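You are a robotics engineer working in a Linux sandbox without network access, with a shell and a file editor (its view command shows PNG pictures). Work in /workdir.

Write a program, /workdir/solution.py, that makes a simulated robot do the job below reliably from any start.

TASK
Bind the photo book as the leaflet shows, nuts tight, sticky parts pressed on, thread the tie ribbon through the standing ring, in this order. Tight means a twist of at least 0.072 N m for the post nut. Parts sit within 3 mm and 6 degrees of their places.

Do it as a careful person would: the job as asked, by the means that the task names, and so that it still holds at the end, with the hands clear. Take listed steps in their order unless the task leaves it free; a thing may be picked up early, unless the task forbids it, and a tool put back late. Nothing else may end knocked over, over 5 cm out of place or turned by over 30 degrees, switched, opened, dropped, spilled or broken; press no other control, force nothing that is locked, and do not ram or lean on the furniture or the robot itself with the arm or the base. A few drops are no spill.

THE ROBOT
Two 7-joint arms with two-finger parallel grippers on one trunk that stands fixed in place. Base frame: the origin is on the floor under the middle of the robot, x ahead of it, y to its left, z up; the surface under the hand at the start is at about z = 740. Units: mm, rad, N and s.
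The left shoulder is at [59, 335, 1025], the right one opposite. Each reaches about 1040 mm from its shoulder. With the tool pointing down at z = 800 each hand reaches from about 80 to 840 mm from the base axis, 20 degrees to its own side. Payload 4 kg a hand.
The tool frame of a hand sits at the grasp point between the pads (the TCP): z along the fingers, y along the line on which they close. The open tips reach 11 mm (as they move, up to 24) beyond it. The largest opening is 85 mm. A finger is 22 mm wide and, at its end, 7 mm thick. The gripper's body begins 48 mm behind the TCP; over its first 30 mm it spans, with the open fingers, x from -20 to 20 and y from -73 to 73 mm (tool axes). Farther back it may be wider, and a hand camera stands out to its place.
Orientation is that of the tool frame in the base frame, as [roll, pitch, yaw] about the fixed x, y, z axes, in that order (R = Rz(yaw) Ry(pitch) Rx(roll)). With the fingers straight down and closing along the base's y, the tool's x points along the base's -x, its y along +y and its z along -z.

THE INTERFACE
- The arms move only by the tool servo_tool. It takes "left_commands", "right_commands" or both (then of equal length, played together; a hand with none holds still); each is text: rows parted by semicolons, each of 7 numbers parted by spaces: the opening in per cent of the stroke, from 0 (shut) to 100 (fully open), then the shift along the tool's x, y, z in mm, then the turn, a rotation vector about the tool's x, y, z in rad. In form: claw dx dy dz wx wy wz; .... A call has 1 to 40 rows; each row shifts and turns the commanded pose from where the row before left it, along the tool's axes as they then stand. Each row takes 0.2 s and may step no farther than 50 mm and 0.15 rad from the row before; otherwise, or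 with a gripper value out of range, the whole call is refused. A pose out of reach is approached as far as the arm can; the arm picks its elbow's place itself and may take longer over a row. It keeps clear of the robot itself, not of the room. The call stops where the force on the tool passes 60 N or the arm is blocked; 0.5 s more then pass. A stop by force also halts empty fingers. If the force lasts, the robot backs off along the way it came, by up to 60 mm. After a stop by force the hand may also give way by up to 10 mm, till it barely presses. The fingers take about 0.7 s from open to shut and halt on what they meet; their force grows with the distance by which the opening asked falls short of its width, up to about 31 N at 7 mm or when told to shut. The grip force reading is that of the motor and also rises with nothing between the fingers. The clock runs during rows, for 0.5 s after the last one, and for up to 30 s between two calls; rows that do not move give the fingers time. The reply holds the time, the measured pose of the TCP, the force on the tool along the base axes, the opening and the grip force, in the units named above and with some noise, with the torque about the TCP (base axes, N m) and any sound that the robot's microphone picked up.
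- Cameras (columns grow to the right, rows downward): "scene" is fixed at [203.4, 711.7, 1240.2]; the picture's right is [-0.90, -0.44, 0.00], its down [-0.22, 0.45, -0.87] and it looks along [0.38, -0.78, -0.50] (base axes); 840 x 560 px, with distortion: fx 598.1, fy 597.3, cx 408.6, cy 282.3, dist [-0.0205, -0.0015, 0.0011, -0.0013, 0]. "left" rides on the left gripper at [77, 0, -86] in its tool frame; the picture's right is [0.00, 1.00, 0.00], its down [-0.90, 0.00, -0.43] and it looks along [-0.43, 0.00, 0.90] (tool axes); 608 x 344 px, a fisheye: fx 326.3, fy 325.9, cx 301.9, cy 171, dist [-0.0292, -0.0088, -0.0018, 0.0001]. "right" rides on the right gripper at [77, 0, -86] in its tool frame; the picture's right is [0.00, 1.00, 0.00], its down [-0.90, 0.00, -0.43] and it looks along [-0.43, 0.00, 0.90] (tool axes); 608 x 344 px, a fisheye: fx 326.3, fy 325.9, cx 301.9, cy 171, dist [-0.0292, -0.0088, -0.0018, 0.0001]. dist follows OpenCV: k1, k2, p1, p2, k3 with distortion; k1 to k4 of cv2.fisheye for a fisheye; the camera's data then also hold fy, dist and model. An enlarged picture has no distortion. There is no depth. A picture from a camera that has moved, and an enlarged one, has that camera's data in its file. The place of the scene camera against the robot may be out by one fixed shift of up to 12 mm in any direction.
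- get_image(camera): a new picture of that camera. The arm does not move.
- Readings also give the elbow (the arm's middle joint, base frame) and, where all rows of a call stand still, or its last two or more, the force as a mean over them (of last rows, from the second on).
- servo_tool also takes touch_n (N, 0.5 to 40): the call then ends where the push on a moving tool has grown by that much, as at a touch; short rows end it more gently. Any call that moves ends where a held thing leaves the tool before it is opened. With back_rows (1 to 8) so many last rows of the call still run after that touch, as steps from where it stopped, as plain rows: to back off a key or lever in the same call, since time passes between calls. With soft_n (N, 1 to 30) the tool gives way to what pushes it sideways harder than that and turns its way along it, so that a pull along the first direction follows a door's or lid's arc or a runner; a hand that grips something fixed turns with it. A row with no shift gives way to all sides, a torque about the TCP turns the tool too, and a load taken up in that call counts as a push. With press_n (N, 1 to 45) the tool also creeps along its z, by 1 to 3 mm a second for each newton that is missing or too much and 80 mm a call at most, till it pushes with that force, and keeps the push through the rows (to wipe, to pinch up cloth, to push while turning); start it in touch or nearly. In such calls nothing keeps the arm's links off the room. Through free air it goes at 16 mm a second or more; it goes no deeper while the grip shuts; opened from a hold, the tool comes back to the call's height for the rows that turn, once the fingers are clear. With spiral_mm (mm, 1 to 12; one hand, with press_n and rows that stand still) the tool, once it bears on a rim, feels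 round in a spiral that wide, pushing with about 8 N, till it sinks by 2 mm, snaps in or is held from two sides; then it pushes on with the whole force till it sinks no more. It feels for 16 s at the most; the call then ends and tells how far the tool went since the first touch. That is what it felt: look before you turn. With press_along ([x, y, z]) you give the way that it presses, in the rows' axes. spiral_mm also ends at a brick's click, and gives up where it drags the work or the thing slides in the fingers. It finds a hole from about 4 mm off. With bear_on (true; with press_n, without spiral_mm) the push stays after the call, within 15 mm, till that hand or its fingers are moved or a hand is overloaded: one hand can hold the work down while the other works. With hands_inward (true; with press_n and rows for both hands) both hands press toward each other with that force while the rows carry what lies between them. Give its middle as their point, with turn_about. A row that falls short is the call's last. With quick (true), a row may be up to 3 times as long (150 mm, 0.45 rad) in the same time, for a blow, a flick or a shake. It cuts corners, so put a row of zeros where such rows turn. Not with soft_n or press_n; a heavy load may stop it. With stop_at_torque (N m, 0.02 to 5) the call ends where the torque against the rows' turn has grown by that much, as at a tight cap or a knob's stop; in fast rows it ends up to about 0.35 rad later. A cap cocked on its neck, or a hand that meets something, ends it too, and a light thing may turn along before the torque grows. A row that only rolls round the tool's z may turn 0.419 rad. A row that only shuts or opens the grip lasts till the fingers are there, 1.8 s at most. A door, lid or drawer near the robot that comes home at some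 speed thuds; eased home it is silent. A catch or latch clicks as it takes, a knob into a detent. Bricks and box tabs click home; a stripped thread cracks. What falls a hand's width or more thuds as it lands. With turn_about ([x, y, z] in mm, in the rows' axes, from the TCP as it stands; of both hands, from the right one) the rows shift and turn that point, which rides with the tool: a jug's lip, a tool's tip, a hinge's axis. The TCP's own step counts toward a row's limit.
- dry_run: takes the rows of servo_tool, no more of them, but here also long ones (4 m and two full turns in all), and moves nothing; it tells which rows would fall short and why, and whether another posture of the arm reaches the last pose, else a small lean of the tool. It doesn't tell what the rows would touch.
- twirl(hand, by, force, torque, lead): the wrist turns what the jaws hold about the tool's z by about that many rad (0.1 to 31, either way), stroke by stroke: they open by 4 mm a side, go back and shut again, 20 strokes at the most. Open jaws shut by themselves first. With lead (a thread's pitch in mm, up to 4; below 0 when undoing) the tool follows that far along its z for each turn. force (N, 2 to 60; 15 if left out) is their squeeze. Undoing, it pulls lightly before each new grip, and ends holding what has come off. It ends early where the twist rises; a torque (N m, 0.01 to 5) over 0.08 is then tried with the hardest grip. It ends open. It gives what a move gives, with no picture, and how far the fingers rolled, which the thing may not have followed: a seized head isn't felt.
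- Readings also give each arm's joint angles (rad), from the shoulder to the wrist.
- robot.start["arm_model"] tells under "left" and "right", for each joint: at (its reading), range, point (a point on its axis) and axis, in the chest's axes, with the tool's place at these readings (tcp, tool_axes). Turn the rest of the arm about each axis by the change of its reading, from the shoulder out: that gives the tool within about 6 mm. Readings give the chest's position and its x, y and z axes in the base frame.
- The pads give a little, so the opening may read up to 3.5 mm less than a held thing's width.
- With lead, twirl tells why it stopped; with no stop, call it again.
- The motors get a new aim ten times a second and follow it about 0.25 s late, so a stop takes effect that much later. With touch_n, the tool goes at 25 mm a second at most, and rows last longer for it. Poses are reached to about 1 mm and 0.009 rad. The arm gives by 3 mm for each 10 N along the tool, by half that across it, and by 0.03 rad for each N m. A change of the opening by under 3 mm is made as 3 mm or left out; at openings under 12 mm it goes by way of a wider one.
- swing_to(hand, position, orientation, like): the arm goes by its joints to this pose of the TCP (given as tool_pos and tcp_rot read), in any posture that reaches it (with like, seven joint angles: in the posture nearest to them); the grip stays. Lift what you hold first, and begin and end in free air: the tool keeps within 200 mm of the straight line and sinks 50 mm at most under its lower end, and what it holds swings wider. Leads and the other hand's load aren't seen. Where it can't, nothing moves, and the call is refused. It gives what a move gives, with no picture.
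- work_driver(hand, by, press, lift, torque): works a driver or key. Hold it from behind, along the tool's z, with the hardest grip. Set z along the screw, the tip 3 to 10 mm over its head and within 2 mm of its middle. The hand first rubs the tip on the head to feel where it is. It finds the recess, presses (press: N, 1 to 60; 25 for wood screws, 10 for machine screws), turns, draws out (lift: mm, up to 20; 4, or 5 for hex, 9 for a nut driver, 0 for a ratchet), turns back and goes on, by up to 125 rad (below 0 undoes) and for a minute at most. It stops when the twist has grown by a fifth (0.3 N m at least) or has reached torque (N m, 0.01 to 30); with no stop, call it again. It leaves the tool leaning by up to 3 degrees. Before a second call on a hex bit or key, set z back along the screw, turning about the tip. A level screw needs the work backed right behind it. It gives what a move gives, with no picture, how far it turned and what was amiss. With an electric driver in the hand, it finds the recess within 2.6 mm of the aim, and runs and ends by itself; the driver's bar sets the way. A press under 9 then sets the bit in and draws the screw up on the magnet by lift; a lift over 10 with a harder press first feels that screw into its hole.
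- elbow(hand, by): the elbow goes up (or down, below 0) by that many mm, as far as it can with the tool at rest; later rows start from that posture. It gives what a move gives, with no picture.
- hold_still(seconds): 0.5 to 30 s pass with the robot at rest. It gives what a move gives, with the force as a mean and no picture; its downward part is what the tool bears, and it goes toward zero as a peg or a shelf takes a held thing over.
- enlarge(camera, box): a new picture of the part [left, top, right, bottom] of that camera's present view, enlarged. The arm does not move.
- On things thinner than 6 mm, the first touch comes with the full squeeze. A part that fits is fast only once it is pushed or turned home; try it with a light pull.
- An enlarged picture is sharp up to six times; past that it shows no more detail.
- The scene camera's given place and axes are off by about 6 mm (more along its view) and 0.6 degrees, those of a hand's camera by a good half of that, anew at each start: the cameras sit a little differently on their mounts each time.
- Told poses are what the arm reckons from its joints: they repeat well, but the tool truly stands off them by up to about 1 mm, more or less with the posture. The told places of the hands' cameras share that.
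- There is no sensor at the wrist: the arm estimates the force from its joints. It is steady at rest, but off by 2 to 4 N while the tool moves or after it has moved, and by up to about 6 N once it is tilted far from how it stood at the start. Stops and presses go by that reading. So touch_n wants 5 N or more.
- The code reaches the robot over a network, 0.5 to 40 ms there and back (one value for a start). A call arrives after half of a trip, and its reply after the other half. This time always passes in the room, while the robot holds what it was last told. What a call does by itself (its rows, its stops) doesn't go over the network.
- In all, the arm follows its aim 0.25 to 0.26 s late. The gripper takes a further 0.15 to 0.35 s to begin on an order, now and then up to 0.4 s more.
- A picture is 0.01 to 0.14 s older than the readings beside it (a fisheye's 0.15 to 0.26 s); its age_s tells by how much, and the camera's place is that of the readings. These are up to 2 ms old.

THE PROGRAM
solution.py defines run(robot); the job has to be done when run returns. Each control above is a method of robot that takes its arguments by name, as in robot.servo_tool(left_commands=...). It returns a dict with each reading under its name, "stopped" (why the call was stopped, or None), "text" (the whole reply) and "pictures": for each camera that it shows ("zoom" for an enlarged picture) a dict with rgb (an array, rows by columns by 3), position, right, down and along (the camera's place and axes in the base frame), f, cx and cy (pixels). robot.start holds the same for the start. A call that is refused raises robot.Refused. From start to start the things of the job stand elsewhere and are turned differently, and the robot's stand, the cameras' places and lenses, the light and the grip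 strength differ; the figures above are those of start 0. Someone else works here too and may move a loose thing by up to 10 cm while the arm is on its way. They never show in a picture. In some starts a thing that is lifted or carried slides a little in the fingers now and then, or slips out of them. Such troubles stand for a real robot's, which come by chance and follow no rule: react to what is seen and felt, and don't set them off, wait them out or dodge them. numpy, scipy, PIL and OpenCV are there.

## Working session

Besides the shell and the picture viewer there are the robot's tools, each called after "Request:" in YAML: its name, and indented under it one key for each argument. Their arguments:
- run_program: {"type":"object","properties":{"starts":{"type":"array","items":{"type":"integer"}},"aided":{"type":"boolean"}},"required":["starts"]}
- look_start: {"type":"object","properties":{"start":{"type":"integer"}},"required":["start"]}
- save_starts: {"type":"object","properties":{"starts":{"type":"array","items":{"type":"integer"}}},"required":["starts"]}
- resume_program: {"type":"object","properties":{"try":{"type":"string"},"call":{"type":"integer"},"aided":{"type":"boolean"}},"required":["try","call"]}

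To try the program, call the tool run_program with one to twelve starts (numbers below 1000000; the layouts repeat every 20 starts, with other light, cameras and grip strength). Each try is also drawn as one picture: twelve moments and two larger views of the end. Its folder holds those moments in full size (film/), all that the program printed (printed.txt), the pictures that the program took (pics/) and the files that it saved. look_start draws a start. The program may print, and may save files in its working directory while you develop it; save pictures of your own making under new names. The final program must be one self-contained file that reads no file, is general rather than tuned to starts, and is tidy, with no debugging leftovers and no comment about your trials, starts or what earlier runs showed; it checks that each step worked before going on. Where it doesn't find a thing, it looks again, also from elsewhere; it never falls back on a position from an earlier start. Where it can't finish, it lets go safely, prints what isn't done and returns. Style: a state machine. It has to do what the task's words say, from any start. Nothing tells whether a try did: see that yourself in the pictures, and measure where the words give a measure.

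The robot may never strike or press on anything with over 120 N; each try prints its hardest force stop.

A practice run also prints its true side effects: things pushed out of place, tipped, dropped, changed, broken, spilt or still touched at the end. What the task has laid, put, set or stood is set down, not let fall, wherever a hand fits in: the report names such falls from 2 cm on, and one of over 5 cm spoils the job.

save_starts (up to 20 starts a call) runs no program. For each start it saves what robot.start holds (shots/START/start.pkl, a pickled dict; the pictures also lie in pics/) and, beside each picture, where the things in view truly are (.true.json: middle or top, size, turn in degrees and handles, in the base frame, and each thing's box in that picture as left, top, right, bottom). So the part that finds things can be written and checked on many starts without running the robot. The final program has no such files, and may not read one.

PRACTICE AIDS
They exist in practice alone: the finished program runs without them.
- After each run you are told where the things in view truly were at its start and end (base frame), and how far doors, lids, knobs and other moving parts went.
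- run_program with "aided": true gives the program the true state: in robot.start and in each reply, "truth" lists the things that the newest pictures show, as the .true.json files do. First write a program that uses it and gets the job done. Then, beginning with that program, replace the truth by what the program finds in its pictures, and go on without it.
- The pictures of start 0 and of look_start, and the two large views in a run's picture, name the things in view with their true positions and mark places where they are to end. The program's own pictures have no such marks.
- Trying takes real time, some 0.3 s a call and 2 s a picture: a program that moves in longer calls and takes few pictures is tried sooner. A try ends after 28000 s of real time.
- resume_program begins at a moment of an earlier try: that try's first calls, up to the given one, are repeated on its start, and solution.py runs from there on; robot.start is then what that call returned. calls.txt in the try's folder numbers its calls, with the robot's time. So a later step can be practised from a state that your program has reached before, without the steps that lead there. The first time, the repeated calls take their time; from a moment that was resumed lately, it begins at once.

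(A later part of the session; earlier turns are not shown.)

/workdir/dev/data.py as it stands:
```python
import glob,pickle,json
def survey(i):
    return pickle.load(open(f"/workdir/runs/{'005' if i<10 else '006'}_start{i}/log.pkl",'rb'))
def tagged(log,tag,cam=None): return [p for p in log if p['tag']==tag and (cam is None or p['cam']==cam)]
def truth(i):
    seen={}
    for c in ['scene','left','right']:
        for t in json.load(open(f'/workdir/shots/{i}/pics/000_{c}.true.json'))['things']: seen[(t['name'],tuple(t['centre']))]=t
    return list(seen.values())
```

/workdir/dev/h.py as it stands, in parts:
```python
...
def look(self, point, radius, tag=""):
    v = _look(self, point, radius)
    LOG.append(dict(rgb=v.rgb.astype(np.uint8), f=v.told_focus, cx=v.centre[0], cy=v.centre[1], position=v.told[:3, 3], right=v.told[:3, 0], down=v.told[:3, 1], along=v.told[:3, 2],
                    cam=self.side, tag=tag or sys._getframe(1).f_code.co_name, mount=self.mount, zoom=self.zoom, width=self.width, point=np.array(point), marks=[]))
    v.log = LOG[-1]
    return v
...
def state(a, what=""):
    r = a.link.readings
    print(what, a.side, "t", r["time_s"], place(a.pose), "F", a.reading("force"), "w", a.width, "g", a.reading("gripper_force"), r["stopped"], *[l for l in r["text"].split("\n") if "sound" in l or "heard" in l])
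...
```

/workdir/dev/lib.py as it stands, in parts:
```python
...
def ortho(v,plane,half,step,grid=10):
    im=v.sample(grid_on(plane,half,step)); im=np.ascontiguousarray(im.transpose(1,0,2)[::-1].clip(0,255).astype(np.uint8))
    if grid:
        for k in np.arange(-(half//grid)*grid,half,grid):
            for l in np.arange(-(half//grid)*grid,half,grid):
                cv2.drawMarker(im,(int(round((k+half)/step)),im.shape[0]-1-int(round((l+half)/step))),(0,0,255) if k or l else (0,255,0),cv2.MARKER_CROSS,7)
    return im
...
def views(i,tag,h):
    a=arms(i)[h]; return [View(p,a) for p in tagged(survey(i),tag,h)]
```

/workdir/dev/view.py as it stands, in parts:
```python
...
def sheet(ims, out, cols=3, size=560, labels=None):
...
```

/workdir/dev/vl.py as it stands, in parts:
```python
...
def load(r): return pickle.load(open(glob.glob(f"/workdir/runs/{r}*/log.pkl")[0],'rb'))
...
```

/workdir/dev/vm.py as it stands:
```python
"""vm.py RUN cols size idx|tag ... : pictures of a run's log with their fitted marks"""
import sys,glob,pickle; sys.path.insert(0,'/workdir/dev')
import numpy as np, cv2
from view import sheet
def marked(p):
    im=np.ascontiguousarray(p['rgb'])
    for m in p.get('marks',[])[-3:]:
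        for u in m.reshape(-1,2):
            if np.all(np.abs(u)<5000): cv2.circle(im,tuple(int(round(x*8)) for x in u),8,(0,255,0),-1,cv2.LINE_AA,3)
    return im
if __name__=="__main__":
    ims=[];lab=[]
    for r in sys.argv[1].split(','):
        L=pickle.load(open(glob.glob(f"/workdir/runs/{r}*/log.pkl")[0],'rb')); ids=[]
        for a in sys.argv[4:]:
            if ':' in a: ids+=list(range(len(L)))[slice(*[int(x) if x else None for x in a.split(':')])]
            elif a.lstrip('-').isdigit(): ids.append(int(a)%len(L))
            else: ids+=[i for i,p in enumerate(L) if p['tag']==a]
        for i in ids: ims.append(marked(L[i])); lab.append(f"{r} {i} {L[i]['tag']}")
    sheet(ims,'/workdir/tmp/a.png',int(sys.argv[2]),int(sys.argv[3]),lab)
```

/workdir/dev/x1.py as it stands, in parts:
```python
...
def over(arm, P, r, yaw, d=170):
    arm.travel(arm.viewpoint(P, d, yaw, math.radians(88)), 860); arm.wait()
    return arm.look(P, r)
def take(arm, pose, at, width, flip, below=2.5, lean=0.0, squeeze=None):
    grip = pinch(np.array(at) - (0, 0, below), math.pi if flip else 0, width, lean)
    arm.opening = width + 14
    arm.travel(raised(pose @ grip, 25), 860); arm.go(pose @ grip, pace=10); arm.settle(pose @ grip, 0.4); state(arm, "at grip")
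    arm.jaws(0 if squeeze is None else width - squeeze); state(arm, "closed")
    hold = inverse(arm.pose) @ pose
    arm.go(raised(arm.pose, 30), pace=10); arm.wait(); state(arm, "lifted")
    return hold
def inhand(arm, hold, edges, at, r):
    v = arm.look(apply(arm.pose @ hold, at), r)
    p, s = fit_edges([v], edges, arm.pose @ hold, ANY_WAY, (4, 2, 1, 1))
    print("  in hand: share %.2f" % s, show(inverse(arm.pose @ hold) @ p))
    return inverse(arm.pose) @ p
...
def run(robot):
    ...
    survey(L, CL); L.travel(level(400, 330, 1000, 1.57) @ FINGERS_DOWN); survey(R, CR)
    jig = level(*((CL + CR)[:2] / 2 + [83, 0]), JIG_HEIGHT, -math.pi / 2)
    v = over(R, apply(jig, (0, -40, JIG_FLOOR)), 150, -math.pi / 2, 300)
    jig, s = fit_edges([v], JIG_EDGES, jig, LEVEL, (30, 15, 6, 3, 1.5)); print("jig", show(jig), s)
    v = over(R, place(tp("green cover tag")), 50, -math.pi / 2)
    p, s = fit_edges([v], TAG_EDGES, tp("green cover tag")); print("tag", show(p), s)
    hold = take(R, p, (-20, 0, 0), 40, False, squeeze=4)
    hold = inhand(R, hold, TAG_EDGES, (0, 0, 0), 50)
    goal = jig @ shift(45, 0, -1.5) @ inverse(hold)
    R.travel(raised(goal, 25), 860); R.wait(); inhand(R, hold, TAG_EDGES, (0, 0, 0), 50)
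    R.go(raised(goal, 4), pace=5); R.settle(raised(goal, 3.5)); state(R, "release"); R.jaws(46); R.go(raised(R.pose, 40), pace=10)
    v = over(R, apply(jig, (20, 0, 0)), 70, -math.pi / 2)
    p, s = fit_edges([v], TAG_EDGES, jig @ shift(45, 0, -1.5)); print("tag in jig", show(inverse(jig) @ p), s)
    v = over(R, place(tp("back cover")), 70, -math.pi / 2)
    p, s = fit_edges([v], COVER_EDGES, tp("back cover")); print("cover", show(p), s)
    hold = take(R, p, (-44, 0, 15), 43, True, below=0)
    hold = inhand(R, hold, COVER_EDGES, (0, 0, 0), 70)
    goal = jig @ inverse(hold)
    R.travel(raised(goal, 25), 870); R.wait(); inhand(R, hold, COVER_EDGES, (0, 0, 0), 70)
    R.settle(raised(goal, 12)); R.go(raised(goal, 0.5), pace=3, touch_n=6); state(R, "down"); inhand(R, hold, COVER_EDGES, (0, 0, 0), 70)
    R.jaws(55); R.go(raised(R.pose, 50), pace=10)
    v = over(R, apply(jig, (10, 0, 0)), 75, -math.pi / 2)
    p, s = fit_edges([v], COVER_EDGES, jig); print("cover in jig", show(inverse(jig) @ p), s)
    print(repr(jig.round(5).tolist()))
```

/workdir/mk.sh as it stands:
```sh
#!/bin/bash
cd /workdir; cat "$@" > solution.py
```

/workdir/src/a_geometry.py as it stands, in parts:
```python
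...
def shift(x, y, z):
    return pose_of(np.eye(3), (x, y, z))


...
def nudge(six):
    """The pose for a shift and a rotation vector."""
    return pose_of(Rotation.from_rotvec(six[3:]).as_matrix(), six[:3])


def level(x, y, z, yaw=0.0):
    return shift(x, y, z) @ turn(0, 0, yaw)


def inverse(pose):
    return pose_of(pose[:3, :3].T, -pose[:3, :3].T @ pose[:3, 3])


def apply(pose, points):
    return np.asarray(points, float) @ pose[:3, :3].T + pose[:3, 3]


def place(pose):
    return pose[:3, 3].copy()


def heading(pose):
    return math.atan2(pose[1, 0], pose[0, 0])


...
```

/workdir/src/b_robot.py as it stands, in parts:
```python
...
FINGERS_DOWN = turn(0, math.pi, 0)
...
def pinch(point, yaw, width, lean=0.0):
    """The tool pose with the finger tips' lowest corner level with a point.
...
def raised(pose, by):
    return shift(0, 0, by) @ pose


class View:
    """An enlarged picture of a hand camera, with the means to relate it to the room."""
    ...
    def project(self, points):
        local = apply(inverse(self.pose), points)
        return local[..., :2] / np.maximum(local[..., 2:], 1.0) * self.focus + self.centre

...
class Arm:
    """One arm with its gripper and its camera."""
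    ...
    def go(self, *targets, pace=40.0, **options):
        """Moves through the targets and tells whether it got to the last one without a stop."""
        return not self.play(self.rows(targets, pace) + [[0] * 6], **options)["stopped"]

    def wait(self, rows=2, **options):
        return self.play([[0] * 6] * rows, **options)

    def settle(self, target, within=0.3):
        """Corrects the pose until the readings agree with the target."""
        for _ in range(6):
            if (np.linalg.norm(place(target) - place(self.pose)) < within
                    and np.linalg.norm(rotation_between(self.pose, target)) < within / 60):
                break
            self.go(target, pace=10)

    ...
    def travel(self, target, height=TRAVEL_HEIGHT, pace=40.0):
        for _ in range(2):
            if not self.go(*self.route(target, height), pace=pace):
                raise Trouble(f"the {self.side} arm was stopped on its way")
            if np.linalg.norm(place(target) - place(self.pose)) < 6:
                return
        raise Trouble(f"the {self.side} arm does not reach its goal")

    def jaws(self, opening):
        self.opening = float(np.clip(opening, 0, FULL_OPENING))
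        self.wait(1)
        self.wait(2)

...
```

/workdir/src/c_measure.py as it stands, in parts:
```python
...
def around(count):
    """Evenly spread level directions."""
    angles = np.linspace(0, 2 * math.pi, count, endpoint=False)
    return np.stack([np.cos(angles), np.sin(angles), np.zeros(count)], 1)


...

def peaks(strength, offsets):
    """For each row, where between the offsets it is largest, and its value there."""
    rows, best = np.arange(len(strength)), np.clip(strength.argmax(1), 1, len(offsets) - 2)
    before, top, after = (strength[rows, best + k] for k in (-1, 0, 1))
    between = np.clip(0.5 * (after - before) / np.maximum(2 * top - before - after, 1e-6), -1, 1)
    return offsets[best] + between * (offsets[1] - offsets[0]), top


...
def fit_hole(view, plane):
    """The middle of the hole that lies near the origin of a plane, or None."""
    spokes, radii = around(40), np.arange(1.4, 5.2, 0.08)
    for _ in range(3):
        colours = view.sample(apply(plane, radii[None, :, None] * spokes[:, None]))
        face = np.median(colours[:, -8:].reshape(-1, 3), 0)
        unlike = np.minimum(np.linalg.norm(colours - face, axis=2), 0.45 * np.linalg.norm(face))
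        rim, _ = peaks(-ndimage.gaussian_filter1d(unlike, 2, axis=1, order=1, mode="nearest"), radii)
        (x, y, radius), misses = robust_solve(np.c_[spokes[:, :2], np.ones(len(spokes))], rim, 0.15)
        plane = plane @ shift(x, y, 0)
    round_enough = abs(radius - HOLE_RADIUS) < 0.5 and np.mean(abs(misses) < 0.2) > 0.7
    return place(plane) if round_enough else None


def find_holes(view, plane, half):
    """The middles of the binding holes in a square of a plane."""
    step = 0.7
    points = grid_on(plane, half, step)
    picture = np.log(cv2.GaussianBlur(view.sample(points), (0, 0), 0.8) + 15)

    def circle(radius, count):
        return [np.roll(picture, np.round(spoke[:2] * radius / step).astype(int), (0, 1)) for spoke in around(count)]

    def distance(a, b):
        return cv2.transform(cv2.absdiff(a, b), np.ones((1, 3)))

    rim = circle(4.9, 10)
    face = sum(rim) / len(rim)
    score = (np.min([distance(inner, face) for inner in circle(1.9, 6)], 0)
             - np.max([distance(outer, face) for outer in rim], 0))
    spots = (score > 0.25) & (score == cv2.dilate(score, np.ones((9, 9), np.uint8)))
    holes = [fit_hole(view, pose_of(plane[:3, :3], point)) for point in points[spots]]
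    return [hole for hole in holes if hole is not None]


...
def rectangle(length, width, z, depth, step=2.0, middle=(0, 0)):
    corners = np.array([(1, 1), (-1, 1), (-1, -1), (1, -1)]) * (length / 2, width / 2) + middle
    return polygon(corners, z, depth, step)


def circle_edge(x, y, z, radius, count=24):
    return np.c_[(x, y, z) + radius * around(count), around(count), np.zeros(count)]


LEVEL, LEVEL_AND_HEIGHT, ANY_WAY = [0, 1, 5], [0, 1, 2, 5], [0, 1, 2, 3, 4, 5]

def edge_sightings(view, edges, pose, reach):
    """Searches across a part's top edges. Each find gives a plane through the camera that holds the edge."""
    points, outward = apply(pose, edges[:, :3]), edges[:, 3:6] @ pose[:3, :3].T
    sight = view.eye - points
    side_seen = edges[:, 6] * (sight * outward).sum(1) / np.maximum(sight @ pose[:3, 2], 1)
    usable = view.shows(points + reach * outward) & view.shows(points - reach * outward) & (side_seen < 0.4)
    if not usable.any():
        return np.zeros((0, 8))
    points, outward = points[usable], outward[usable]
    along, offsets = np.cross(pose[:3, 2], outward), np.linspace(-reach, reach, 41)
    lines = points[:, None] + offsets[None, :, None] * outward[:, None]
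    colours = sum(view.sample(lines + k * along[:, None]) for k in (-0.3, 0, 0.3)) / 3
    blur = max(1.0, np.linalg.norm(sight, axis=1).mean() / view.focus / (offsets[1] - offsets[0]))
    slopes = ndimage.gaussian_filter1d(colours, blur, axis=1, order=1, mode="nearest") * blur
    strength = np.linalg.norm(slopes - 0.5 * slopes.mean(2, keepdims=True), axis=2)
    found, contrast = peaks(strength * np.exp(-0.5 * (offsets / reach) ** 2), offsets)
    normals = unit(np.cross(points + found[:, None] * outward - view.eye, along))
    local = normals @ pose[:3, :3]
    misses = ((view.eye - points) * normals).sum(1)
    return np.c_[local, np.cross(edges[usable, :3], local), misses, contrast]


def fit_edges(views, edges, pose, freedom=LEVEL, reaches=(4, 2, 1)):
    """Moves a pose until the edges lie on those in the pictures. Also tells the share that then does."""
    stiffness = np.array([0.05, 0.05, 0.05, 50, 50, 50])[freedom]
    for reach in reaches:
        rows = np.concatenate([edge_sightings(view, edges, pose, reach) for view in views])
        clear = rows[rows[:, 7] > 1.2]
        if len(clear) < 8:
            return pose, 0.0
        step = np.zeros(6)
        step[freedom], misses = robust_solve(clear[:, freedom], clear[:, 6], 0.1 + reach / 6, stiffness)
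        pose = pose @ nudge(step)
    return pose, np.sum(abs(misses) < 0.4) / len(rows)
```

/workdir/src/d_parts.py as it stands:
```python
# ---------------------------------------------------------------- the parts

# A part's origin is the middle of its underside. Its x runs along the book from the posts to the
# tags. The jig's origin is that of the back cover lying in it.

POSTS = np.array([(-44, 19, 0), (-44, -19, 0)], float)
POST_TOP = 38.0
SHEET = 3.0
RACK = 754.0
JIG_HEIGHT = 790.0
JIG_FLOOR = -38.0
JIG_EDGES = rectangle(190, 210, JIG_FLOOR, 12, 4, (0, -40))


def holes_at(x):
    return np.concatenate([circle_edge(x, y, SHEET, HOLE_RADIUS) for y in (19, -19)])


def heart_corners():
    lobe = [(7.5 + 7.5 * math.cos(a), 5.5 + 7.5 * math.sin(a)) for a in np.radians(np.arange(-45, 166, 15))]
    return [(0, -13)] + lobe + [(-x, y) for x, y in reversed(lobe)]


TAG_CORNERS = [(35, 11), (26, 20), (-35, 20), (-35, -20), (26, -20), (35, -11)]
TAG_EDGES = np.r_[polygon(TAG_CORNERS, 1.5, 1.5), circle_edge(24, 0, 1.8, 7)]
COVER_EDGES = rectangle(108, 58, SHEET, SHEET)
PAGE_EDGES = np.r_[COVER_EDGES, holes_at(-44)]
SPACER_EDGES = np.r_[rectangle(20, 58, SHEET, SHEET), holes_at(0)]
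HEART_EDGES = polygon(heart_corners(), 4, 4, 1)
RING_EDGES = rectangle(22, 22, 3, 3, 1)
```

View /workdir/tmp/a.png

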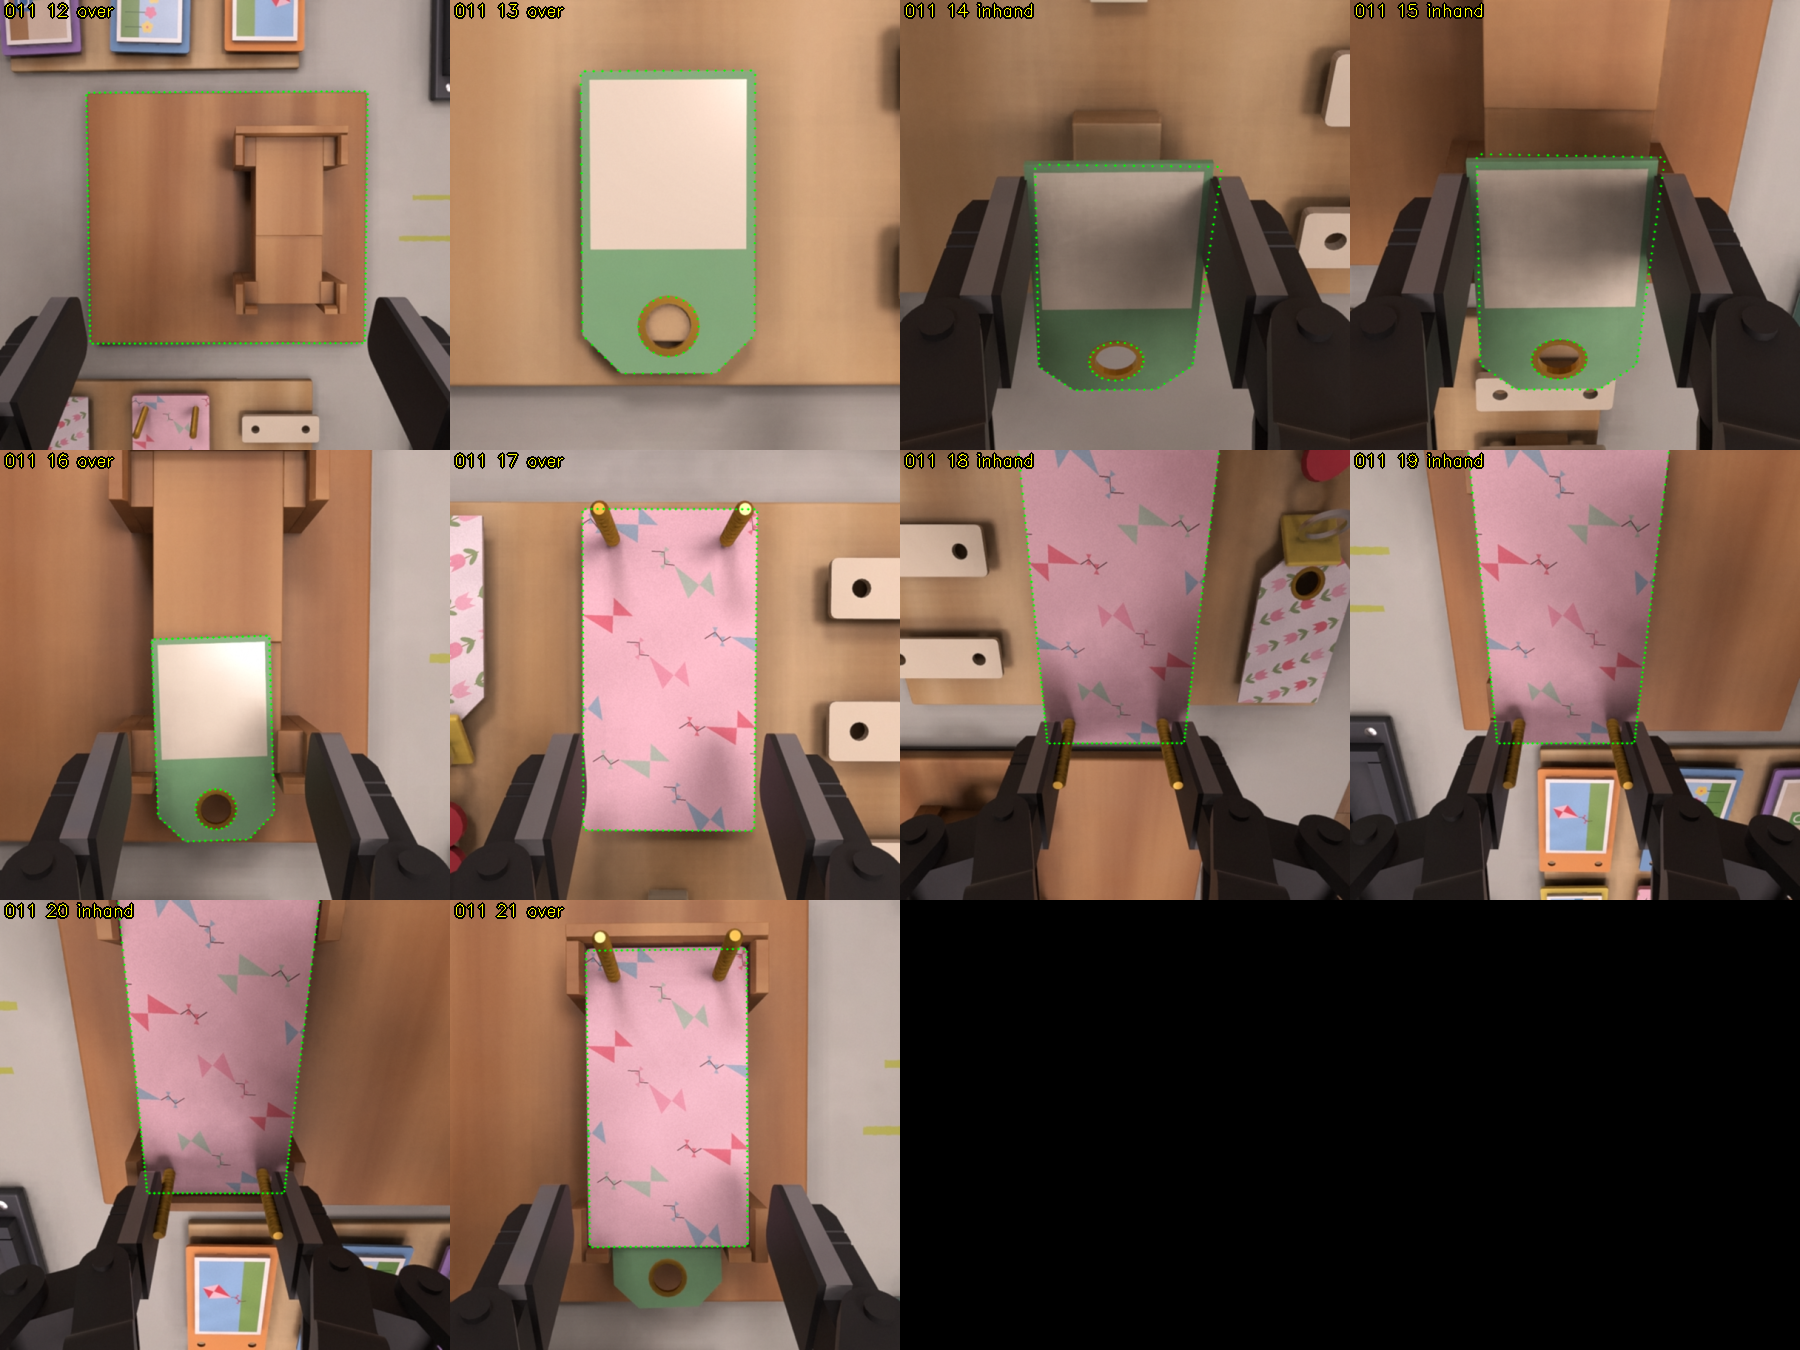

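```bash
cd /workdir; python3 - <<'E'
s=open('src/c_measure.py').read()
s=s.replace('''def peaks(strength, offsets):
    """For each row, where between the offsets it is largest, and its value there."""
    rows, best = np.arange(len(strength)), np.clip(strength.argmax(1), 1, len(offsets) - 2)
''','''def peaks(strength, offsets, favour=1.0):
    """For each row, where between the offsets its most favoured peak lies, and how high that is."""
    summits = strength * (strength == ndimage.maximum_filter1d(strength, 3, axis=1))
    rows, best = np.arange(len(strength)), (summits * favour)[:, 1:-1].argmax(1) + 1
''')
s=s.replace('''def circle_edge(x, y, z, radius, count=24):
    return np.c_[(x, y, z) + radius * around(count), around(count), np.zeros(count)]
''','''def rim(x, y, z, radius, count=24):
    """The edge of a round hole."""
    return np.c_[(x, y, z) + radius * around(count), -around(count), np.zeros(count)]
''')
s=s.replace("    rim = circle(4.9, 10)\n    face = sum(rim) / len(rim)","    border = circle(4.9, 10)\n    face = sum(border) / len(border)").replace("for outer in rim]","for outer in border]")
s=s.replace("        rim, _ = peaks(","        brink, _ = peaks(").replace("np.ones(len(spokes))], rim, 0.15)","np.ones(len(spokes))], brink, 0.15)")
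s=s.replace('''    found, contrast = peaks(strength * np.exp(-0.5 * (offsets / reach) ** 2), offsets)
''','''    strength *= 100 / (colours[:, :3].mean((1, 2))[:, None] + 30)
    crossed = np.cumsum(np.maximum(strength - 0.6, 0), 1) / blur
    found, contrast = peaks(strength, offsets, np.exp(-0.5 * (offsets / reach) ** 2 - crossed / 12))
''').replace("rows[:, 7] > 1.2","rows[:, 7] > 1.0")
s=s.replace('''LEVEL, LEVEL_AND_HEIGHT, ANY_WAY = [0, 1, 5], [0, 1, 2, 5], [0, 1, 2, 3, 4, 5]''','''LEVEL, LEVEL_AND_HEIGHT, BETWEEN_PADS, ANY_WAY = [0, 1, 5], [0, 1, 2, 5], [0, 2, 4], [0, 1, 2, 3, 4, 5]''')
open('src/c_measure.py','w').write(s)
s=open('src/d_parts.py').read()
s=s.replace("circle_edge(","rim(")
s=s.replace("COVER_EDGES = ","GLUE_TAG_EDGES = np.r_[TAG_EDGES[TAG_EDGES[:, 0] > 9], rectangle(39.4, 36, 1.5, 0, middle=(-13.3, 0))]\nCOVER_EDGES = ",1)
open('src/d_parts.py','w').write(s)
E
cat >> dev/lib.py <<'E'
def runlog(r): return pickle.load(open(glob.glob(f"/workdir/runs/{r}*/log.pkl")[0],'rb'))
def lv(p):
    a=Arm(None,p['cam']); a.mount,a.zoom=p['mount'],p['zoom']; v=View(p,a); v.point=p['point']; v.width=p['width']; return v
def show(p): return "%s rpy %s" % (place(p), np.degrees(Rotation.from_matrix(p[:3, :3]).as_euler("xyz")))
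E
cat > tmp/t.py <<'E'
exec(open('/workdir/dev/lib.py').read())
L=runlog('011'); ims=[]; rng=np.random.default_rng(0)
for k,E,nom in ((14,GLUE_TAG_EDGES,inverse(pinch((-20,0,-2.5),0,40))),(15,GLUE_TAG_EDGES,inverse(pinch((-20,0,-2.5),0,40))),(18,COVER_EDGES,inverse(pinch((-44,0,15),math.pi,43))),(19,COVER_EDGES,inverse(pinch((-44,0,15),math.pi,43)))):
    v=lv(L[k]); p0=v.tool@nom
    for fr in (BETWEEN_PADS,ANY_WAY):
        for t in range(3):
            p,s=fit_edges([v],E,p0@nudge(rng.normal(size=6)*[1,0,1,0,0.02,0]*(t>0)),fr,(3,2,1,1)); print(k,len(fr),'%.2f'%s,show(inverse(p0)@p))
E
python3 tmp/t.py
```

```text
14 3 1.00 [ 0.44 -0.   -0.19] rpy [ 0.   -0.05 -0.  ]
14 3 1.00 [ 0.44 -0.   -0.19] rpy [ 0.   -0.05 -0.  ]
14 3 1.00 [ 0.44  0.   -0.19] rpy [ 0.   -0.05  0.  ]
14 6 1.00 [ 0.36 -0.01 -0.08] rpy [-0.98 -0.    0.08]
14 6 1.00 [ 0.36 -0.01 -0.08] rpy [-0.98 -0.    0.08]
14 6 1.00 [ 0.36 -0.01 -0.08] rpy [-0.98 -0.    0.08]
15 3 1.00 [ 0.44  0.   -0.17] rpy [ 0.   -0.04 -0.  ]
15 3 1.00 [ 0.44  0.   -0.17] rpy [-0.   -0.04 -0.  ]
15 3 1.00 [ 0.44  0.   -0.17] rpy [ 0.   -0.04  0.  ]
15 6 1.00 [ 0.36 -0.01 -0.07] rpy [-1.01  0.01  0.08]
15 6 1.00 [ 0.36 -0.01 -0.07] rpy [-1.01  0.01  0.08]
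15 6 1.00 [ 0.36 -0.01 -0.07] rpy [-1.01  0.01  0.08]
18 3 0.74 [-0.13 -0.   -1.14] rpy [-0.    0.75  0.  ]
18 3 0.74 [-0.13  0.   -1.14] rpy [-0.    0.75 -0.  ]
18 3 0.74 [-0.13 -0.   -1.14] rpy [-0.    0.75  0.  ]
18 6 0.91 [-0.23  0.19 -0.63] rpy [ 0.15 -0.    0.22]
18 6 0.91 [-0.23  0.19 -0.63] rpy [ 0.15 -0.    0.22]
18 6 0.91 [-0.23  0.19 -0.63] rpy [0.15 0.   0.22]
19 3 0.75 [ 0.2  -0.   -1.08] rpy [-0.    1.18  0.  ]
19 3 0.75 [ 0.2   0.   -1.08] rpy [ 0.    1.18 -0.  ]
19 3 0.75 [ 0.2   0.   -1.08] rpy [-0.    1.18 -0.  ]
19 6 0.91 [ 0.01  0.21 -0.54] rpy [-0.04  0.26  0.24]
19 6 0.91 [ 0.01  0.21 -0.54] rpy [-0.04  0.26  0.24]
19 6 0.91 [ 0.01  0.21 -0.54] rpy [-0.03  0.26  0.24]
```

```bash
cd /workdir; python3 - <<'E'
s=open('dev/x1.py').read()
a=s.index('@dev')
open('dev/x0.py','w').write(s[:a].replace("(4, 2, 1, 1)","(3, 2, 1, 1)")+'''
def press(arm, P, yaw, force, width=0):
    arm.opening = width
    g = pinch(P, yaw, width)
    arm.travel(raised(g, 20), 870); arm.go(raised(g, 2), pace=6); 
    r = arm.wait(10, press_n=force); state(arm, "pressed"); print(r["text"][-300:])
    arm.go(raised(g, 25), pace=10)
def stack(arm, pose, edges, at, flip, book, x, z):
    hx = -44 - x
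    yaw = heading(pose) + (math.pi if flip else 0)
    v = over(arm, place(pose), 70 if x == 0 else 45, yaw)
    p, s = fit_edges([v], edges, pose, LEVEL, (3, 2, 1)); print("part", show(p), s)
    hold = take(arm, p, (at, 0, 0), 58, flip, squeeze=5)
    hold = inhand(arm, hold, edges, (hx, 0, 0), 45)
    goal = book @ shift(x, 0, 0) @ inverse(hold)
    arm.travel(raised(goal, POST_TOP + 8), 870); arm.wait(); hold = inhand(arm, hold, edges, (hx, 0, 0), 45)
    goal = book @ shift(x, 0, 0) @ inverse(hold)
    arm.settle(raised(goal, POST_TOP + 2), 0.25); print("  err", place(arm.pose) - place(raised(goal, POST_TOP + 2)))
    arm.go(raised(goal, POST_TOP - 5), pace=2); arm.wait(); state(arm, "on posts"); inhand(arm, hold, edges, (hx, 0, 0), 45)
    arm.go(raised(goal, max(z + 3.5, 11.5 if x else 0)), pace=4); arm.wait(); state(arm, "down"); inhand(arm, hold, edges, (hx, 0, 0), 45)
    arm.jaws(66); arm.go(raised(goal, POST_TOP + 25), pace=10)
def rest(arm): arm.travel(level(430, arm.sign * 330, 930, arm.sign * 1.57) @ FINGERS_DOWN)
''')
s=s[a:].replace("TAG_EDGES","GLUE_TAG_EDGES").replace("shift(45, 0, -1.5) @ inv","shift(45.5, 0, -1.5) @ inv")
s=s[:s.index('    print(repr(jig')]+'''
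    press(R, apply(jig, (30, 0, 3)), -math.pi / 2, 25); R.opening = 85
    books = {}
    for a in (R, L):
        v = over(a, apply(jig, (0, 0, 0)), 75, a.sign * math.pi / 2)
        p, s = fit_edges([v], COVER_EDGES, jig, LEVEL); print("cover in jig", a.side, show(p), s); books[a] = p
        p, s = fit_edges([v], COVER_EDGES, jig, LEVEL_AND_HEIGHT); print("cover in jig", a.side, show(p), s)
        a.travel(books[a] @ pinch((-44 if a is R else -26, 0, 10), 0 if a is R else math.pi, 58), 870); a.wait()
        v = a.look(apply(jig, (-20, 0, 0)), 70)
        p, s = fit_edges([v], COVER_EDGES, jig, LEVEL); print("cover low", a.side, show(p), s)
        p, s = fit_edges([v], COVER_EDGES, jig, ANY_WAY); print("cover low", a.side, show(p), s)
        rest(a)
    print(repr(jig.round(5).tolist()), [b.round(5).tolist() for b in books.values()])
    spacers = [t for t in robot.start["truth"] if t["name"] == "spacer strip"]
    for k, n in enumerate(["blue photo page", "yellow photo page", "purple photo page", "orange photo page", "teal photo page", "front cover"]):
        print("=====", n)
        stack(L, tp(n), PAGE_EDGES, -26, True, books[L], 0, 3 + 6 * k); rest(L)
        if k < 5:
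            t = spacers[k]
            stack(R, level(*t["centre"][:2], RACK, math.radians(t["yaw"])), SPACER_EDGES, 0, False, books[R], -44, 6 + 6 * k); rest(R)
    over(L, apply(jig, (0, 0, 30)), 75, math.pi / 2)
'''
open('dev/x1.py','w').write(s)
E
./mk.sh src/*.py dev/h.py dev/x0.py dev/x1.py
```

```text
(no output)
```

Request:
run_program:
  starts: [5]
  aided: true

```text
start 5: the program ran to its end; ended at 487 s after 400 calls; force stops 0; side effects: none; picture: runs/012_start5/film.png
truly, at the start (base frame, mm): green cover tag middle [552.0, -437.0, 755.0], turned -90.0 degrees; back cover middle [552.0, -282.0, 773.0], turned -90.0 degrees; blue photo page middle [540.0, 82.0, 756.0], turned -92.0 degrees; spacer strip middle [635.0, -254.0, 755.0], turned -90.0 degrees; yellow photo page middle [622.0, 213.0, 756.0], turned -89.0 degrees; spacer strip middle [635.0, -302.0, 755.0], turned -90.0 degrees; purple photo page middle [457.0, 82.0, 756.0], turned -88.0 degrees; spacer strip middle [635.0, -350.0, 755.0], turned -90.0 degrees; orange photo page middle [623.0, 83.0, 756.0], turned -91.0 degrees; spacer strip middle [635.0, -398.0, 755.0], turned -90.0 degrees; teal photo page middle [456.0, 212.0, 756.0], turned -89.0 degrees; spacer strip middle [635.0, -446.0, 755.0], turned -90.0 degrees; front cover middle [539.0, 212.0, 755.0], turned -90.0 degrees; white cover tag middle [469.0, -265.0, 755.0], turned -90.0 degrees; heart sticker middle [470.0, -342.0, 756.0], turned -90.0 degrees; standing ring middle [471.0, -311.0, 760.0], turned 2.0 degrees
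truly, at the end (base frame, mm): green cover tag middle [633.0, -140.0, 789.0], turned -88.0 degrees; back cover middle [632.0, -94.0, 810.0], turned -88.0 degrees; blue photo page middle [632.0, -95.0, 796.0], turned -89.0 degrees; spacer strip middle [631.0, -51.0, 797.0], turned -89.0 degrees; yellow photo page middle [631.0, -94.0, 801.0], turned -89.0 degrees; spacer strip middle [630.0, -51.0, 802.0], turned -88.0 degrees; purple photo page middle [616.0, -99.0, 806.0], turned -107.0 degrees; spacer strip middle [630.0, -50.0, 807.0], turned -89.0 degrees; orange photo page middle [696.0, -130.0, 777.0], turned 2.0 degrees; spacer strip middle [615.0, -68.0, 810.0], turned -54.0 degrees; teal photo page middle [492.0, 146.0, 757.0], turned 109.0 degrees; spacer strip middle [635.0, -446.0, 755.0], turned -90.0 degrees; front cover middle [540.0, 212.0, 755.0], turned -88.0 degrees; white cover tag middle [469.0, -265.0, 755.0], turned -90.0 degrees; heart sticker middle [470.0, -342.0, 756.0], turned -90.0 degrees; standing ring middle [471.0, -311.0, 760.0], turned 1.0 degrees
```

```bash
cd /workdir; tail -n +13 runs/012*/out.txt | grep -v -e "^at grip" -e "^lifted" | cut -c1-330 | head -90; python3 dev/vm.py 012 6 320 23:47
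```

```text
tag in jig [46.32  0.82 -1.5 ] rpy [0.   0.   0.47] 0.8705035971223022
cover [ 552.23 -281.83  754.  ] rpy [  0.     0.   -89.46] 0.927710843373494
closed right t 121.5 [ 552.6 -237.3  791.3] F [0.7, 0.7, -0.5] w 42.2 g 42.7 None
  in hand: share 0.91 [0.28 0.46 0.11] rpy [ 0.3  -0.08 -0.33]
  in hand: share 0.91 [-0.13  0.04  0.22] rpy [-0.52  0.33  0.04]
down right t 134.6 [635.3 -49.2 828. ] F [0.7, 1.5, 1.8] w 42.2 g 41.8 None
  in hand: share 0.87 [ 0.37 -0.28  0.55] rpy [0.76 0.33 0.03]
cover in jig [ 0.92 -0.12  0.  ] rpy [0.   0.   0.25] 0.7891566265060241
pressed right t 150.9 [ 636.6 -124.3  817.4] F [-5.7, -2.5, 24.0] w 0.0 g 32.5 None
ght_gripper_force: 32.5
right_joint angles: [0.157, 0.962, -0.4, 1.148, 0.37, 1.087, 1.004]
right_elbow: [400.2, -282.0, 1267.0]
right joints allow a turn about the tool's z of: [4.712, -2.443]
chest position: [-0.5, 0.1, 1024.8]
chest axes: [[1.0, 0.0, 0.0007], [0.0, 1.0, 0.0], [-0.0007, 0.0, 1.0]]
cover in jig right [634.75 -95.24 790.  ] rpy [  0.     0.   -89.14] 0.7590361445783133
cover in jig right [634.78 -94.77 791.34] rpy [  0.     0.   -89.31] 0.9518072289156626
cover low right [635.38 -96.63 790.  ] rpy [  0.     0.   -89.17] 0.6715328467153284
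cover low right [635.51 -93.91 790.99] rpy [ -1.17  -0.69 -89.26] 0.8394160583941606
cover in jig left [634.51 -94.16 790.  ] rpy [  0.     0.   -89.35] 0.927710843373494
cover in jig left [634.52 -94.16 789.93] rpy [  0.     0.   -89.35] 0.9337349397590361
cover low left [634.32 -95.46 790.  ] rpy [  0.     0.   -89.36] 0.8582089552238806
cover low left [634.04 -96.56 789.87] rpy [  4.06  -0.02 -89.36] 0.849624060150376
[[0.00811, 0.99997, 0.0, 635.10868], [-0.99997, 0.00811, 0.0, -94.36019], [0.0, 0.0, 1.0, 790.0], [0.0, 0.0, 0.0, 1.0]] [[[0.01509, 0.99989, 0.0, 634.75139], [-0.99989, 0.01509, 0.0, -95.23855], [0.0, 0.0, 1.0, 790.0], [0.0, 0.0, 0.0, 1.0]], [[0.01139, 0.99994, 0.0, 634.51495], [-0.99994, 0.01139, 0.0, -94.15861], [0.0, 0.0, 1.0
===== blue photo page
part [539.54  82.06 754.  ] rpy [  0.     0.   -91.08] 0.8317757009345794
closed left t 181.8 [540.4 107.8 770.7] F [0.7, -1.4, 1.8] w 58.1 g 24.2 None
  in hand: share 0.84 [-1.13 -0.31 -1.6 ] rpy [-0.35  0.1   0.19]
  in hand: share 0.84 [-0.16  0.41  0.02] rpy [-0.02 -0.02  0.03]
  err [ 0.2  -0.33  0.75]
on posts left t 195.7 [634.4 -69.6 841.4] F [-1.0, 0.8, 2.4] w 58.1 g 24.7 None
  in hand: share 0.69 [-2.35  1.74 -5.69] rpy [-2.18  4.15  2.15]
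down left t 198.8 [634.3 -69.4 817. ] F [-3.3, -0.1, 5.7] w 58.1 g 23.9 None
  in hand: share 0.65 [-1.48  2.31 -7.37] rpy [-3.3   6.99  3.21]
part [ 635.26 -253.97  754.  ] rpy [  0.     0.   -89.52] 1.0
closed right t 218.3 [ 635.  -253.9  770.9] F [0.7, 1.5, 1.5] w 58.1 g 25.6 None
  in hand: share 0.97 [0.44 0.23 0.15] rpy [-0.24 -1.86  0.6 ]
  in hand: share 0.98 [-0.43 -0.17 -0.4 ] rpy [-0.32  1.   -0.09]
  err [ 0.28 -0.09  0.14]
on posts right t 232.2 [633.4 -51.6 840.5] F [-1.1, 1.1, 0.3] w 58.1 g 24.4 None
  in hand: share 0.95 [ 0.32  0.13 -0.16] rpy [-0.53 -0.42 -0.38]
down right t 235.1 [633.7 -50.4 818.3] F [-0.4, 0.0, -0.7] w 58.1 g 25.0 None
  in hand: share 0.86 [ 0.59  0.04 -0.02] rpy [-0.39  0.   -0.29]
===== yellow photo page
part [621.57 212.62 754.  ] rpy [  0.     0.   -88.14] 0.8364485981308412
closed left t 257.3 [620.8 238.5 771.7] F [0.0, -1.0, 0.4] w 58.1 g 24.7 None
  in hand: share 0.72 [-2.57  1.35 -6.76] rpy [-2.07  4.16  2.37]
  in hand: share 0.67 [-1.3   1.55 -5.98] rpy [-1.2   7.45  1.31]
  err [ 0.06 -0.75  0.42]
on posts left t 271.8 [631.5 -66.6 847.6] F [1.4, 0.7, -0.1] w 58.1 g 24.7 None
  in hand: share 0.64 [-0.65  0.12 -0.29] rpy [ 0.32 -1.2  -0.44]
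down left t 274.5 [633.4 -67.1 837.1] F [-1.3, 2.7, 11.5] w 58.1 g 24.7 None
  in hand: share 0.39 [ 1.16  1.96 -6.5 ] rpy [-9.73 25.57  2.82]
part [ 635.16 -301.75  754.  ] rpy [  0.     0.   -89.52] 1.0
closed right t 295.3 [ 635.4 -302.   771. ] F [0.0, 1.3, 0.7] w 58.1 g 25.8 None
  in hand: share 0.98 [0.8  0.49 0.09] rpy [ 1.25 -1.11  0.45]
  in hand: share 0.96 [ 0.05  0.28 -0.29] rpy [ 0.02 -0.02 -0.05]
  err [ 0.48 -0.22  0.7 ]
on posts right t 309.4 [634.3 -51.  845.6] F [1.9, -1.5, 14.3] w 58.1 g 25.8 None
  in hand: share 0.98 [-0.06  0.11  0.59] rpy [1.49 0.07 0.3 ]
down right t 311.4 [629.7 -50.9 821.7] F [1.0, 0.1, 0.8] w 52.8 g 0.2 None
  in hand: share 0.31 [ 0.91  2.81 -2.53] rpy [1.71 3.37 5.98]
===== purple photo page
part [456.71  81.69 754.  ] rpy [  0.     0.   -87.11] 0.8411214953271028
closed left t 328.7 [455.4 107.7 771.2] F [0.1, -1.5, 1.8] w 58.1 g 24.2 None
  in hand: share 0.85 [-0.53 -0.55 -1.46] rpy [-0.14  0.18  0.45]
  in hand: share 0.84 [ 0.31  0.17 -0.02] rpy [-0.12  0.03  0.03]
  err [ 0.76 -0.33  0.81]
on posts left t 343.2 [635.3 -68.6 845.4] F [2.9, 2.0, 17.9] w 58.1 g 23.9 None
  in hand: share 0.85 [-0.36  0.33 -0.58] rpy [4.39 7.34 0.26]
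down left t 346.6 [632.8 -67.1 817.9] F [2.2, 0.9, 7.9] w 54.8 g 20.8 None
  in hand: share 0.60 [ 0.22  1.32 -7.09] rpy [1.15 7.2  0.2 ]
part [ 635.31 -349.98  754.  ] rpy [  0.     0.   -89.53] 1.0
closed right t 370.0 [ 635.4 -350.3  771.3] F [-0.5, 0.9, -0.2] w 58.1 g 25.7 None
  in hand: share 0.94 [ 0.45  0.57 -0.07] rpy [ 0.23 -0.93  0.33]
  in hand: share 0.99 [-0.4  -0.34  0.01] rpy [0.06 0.12 0.06]
  err [0.17 0.07 0.13]
on posts right t 384.4 [634.7 -51.5 845.5] F [-1.2, 0.2, 11.6] w 58.1 g 24.0 None
  in hand: share 0.98 [0.04 0.55 1.1 ] rpy [ 2.39 -0.21  0.3 ]
down right t 387.0 [633.  -52.9 823.6] F [0.1, 0.0, 4.5] w 53.1 g 0.9 None
  in hand: share 0.38 [-1.94  1.41  0.82] rpy [ 5.61 -4.67 10.8 ]
===== orange photo page
part [622.53  82.69 754.  ] rpy [  0.     0.   -90.17] 0.8317757009345794
closed left t 410.0 [622.7 108.5 769.9] F [-1.0, 0.7, 0.6] w 58.1 g 24.8 None
  in hand: share 0.69 [-3.44  1.68 -7.84] rpy [-2.39  4.52  2.97]
  in hand: share 0.68 [-0.41  0.88 -2.45] rpy [-0.56  1.85  0.73]
  err [-0.19 -0.42 -0.31]
on posts left t 423.7 [632.9 -69.8 850.2] F [-0.2, 1.9, 5.0] w 58.1 g 24.6 None
  in hand: share 0.65 [-0.49  0.17 -0.06] rpy [-0.13 -0.22  0.06]
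down left t 426.2 [633.  -70.9 842.5] F [0.4, 0.1, 9.2] w 58.1 g 25.6 None
```

View /workdir/tmp/a.png

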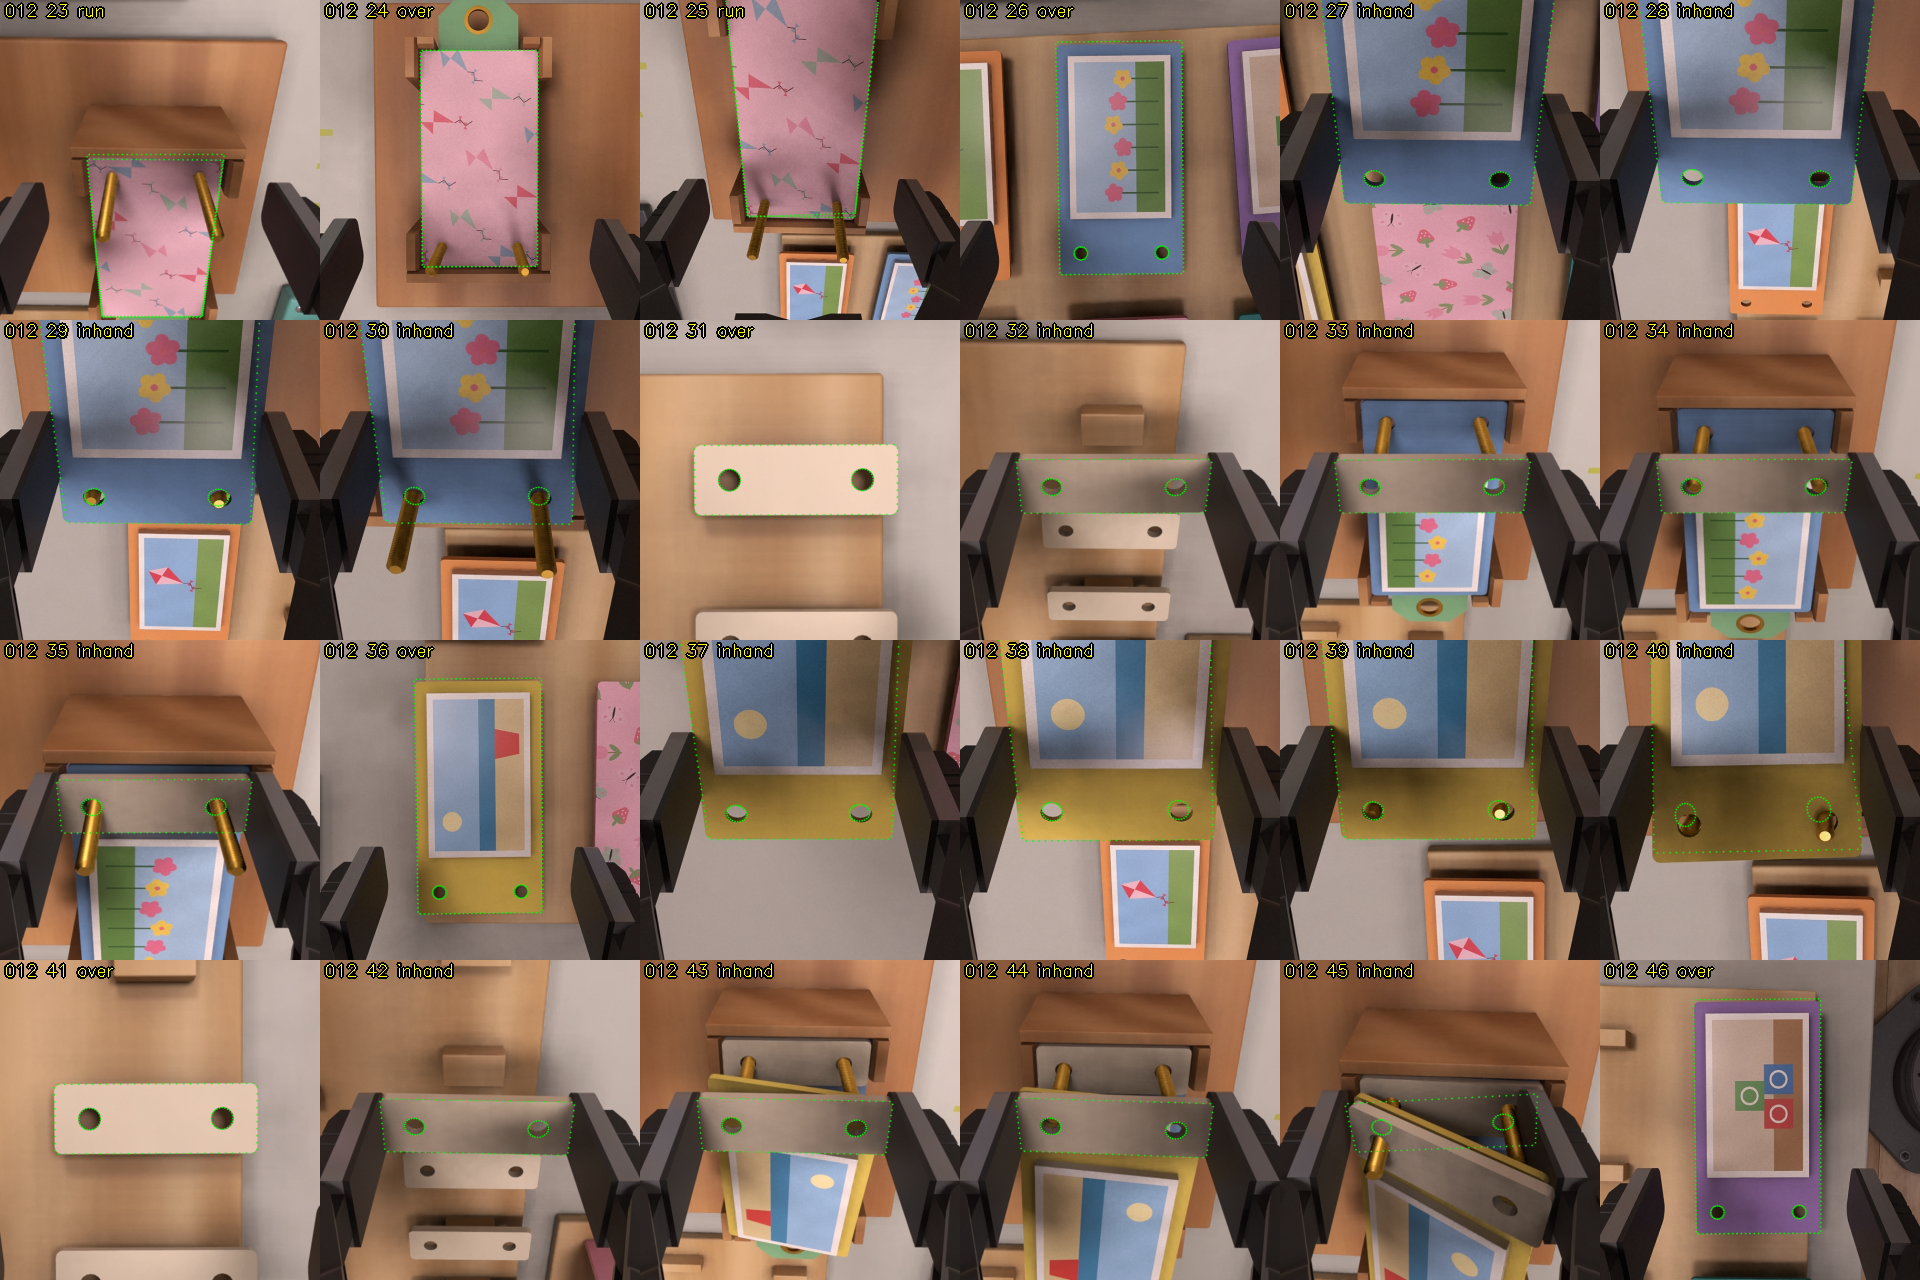

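```bash
cd /workdir
cat > tmp/t.py <<'E'
exec(open('/workdir/dev/lib.py').read())
L=runlog('012'); ims=[]
jig=level(634.7,-94.5,791.2,math.radians(-89.3))
for k,P in ((21,(-44,0,25)),(22,(-44,0,25)),(23,(-44,0,20)),(25,(-44,0,20)),(30,(-44,0,20)),(35,(-44,0,20))):
    v=lv(L[k]); u=v.project(apply(jig,P)); h=40*v.focus/np.linalg.norm(v.eye-apply(jig,P))
    ims.append(cv2.getRectSubPix(L[k]['rgb'],(int(2*h),int(1.4*h)),tuple(u)))
sheet(ims,'/workdir/tmp/a.png',3,600)
E
python3 tmp/t.py
```

```text
(no output)
```

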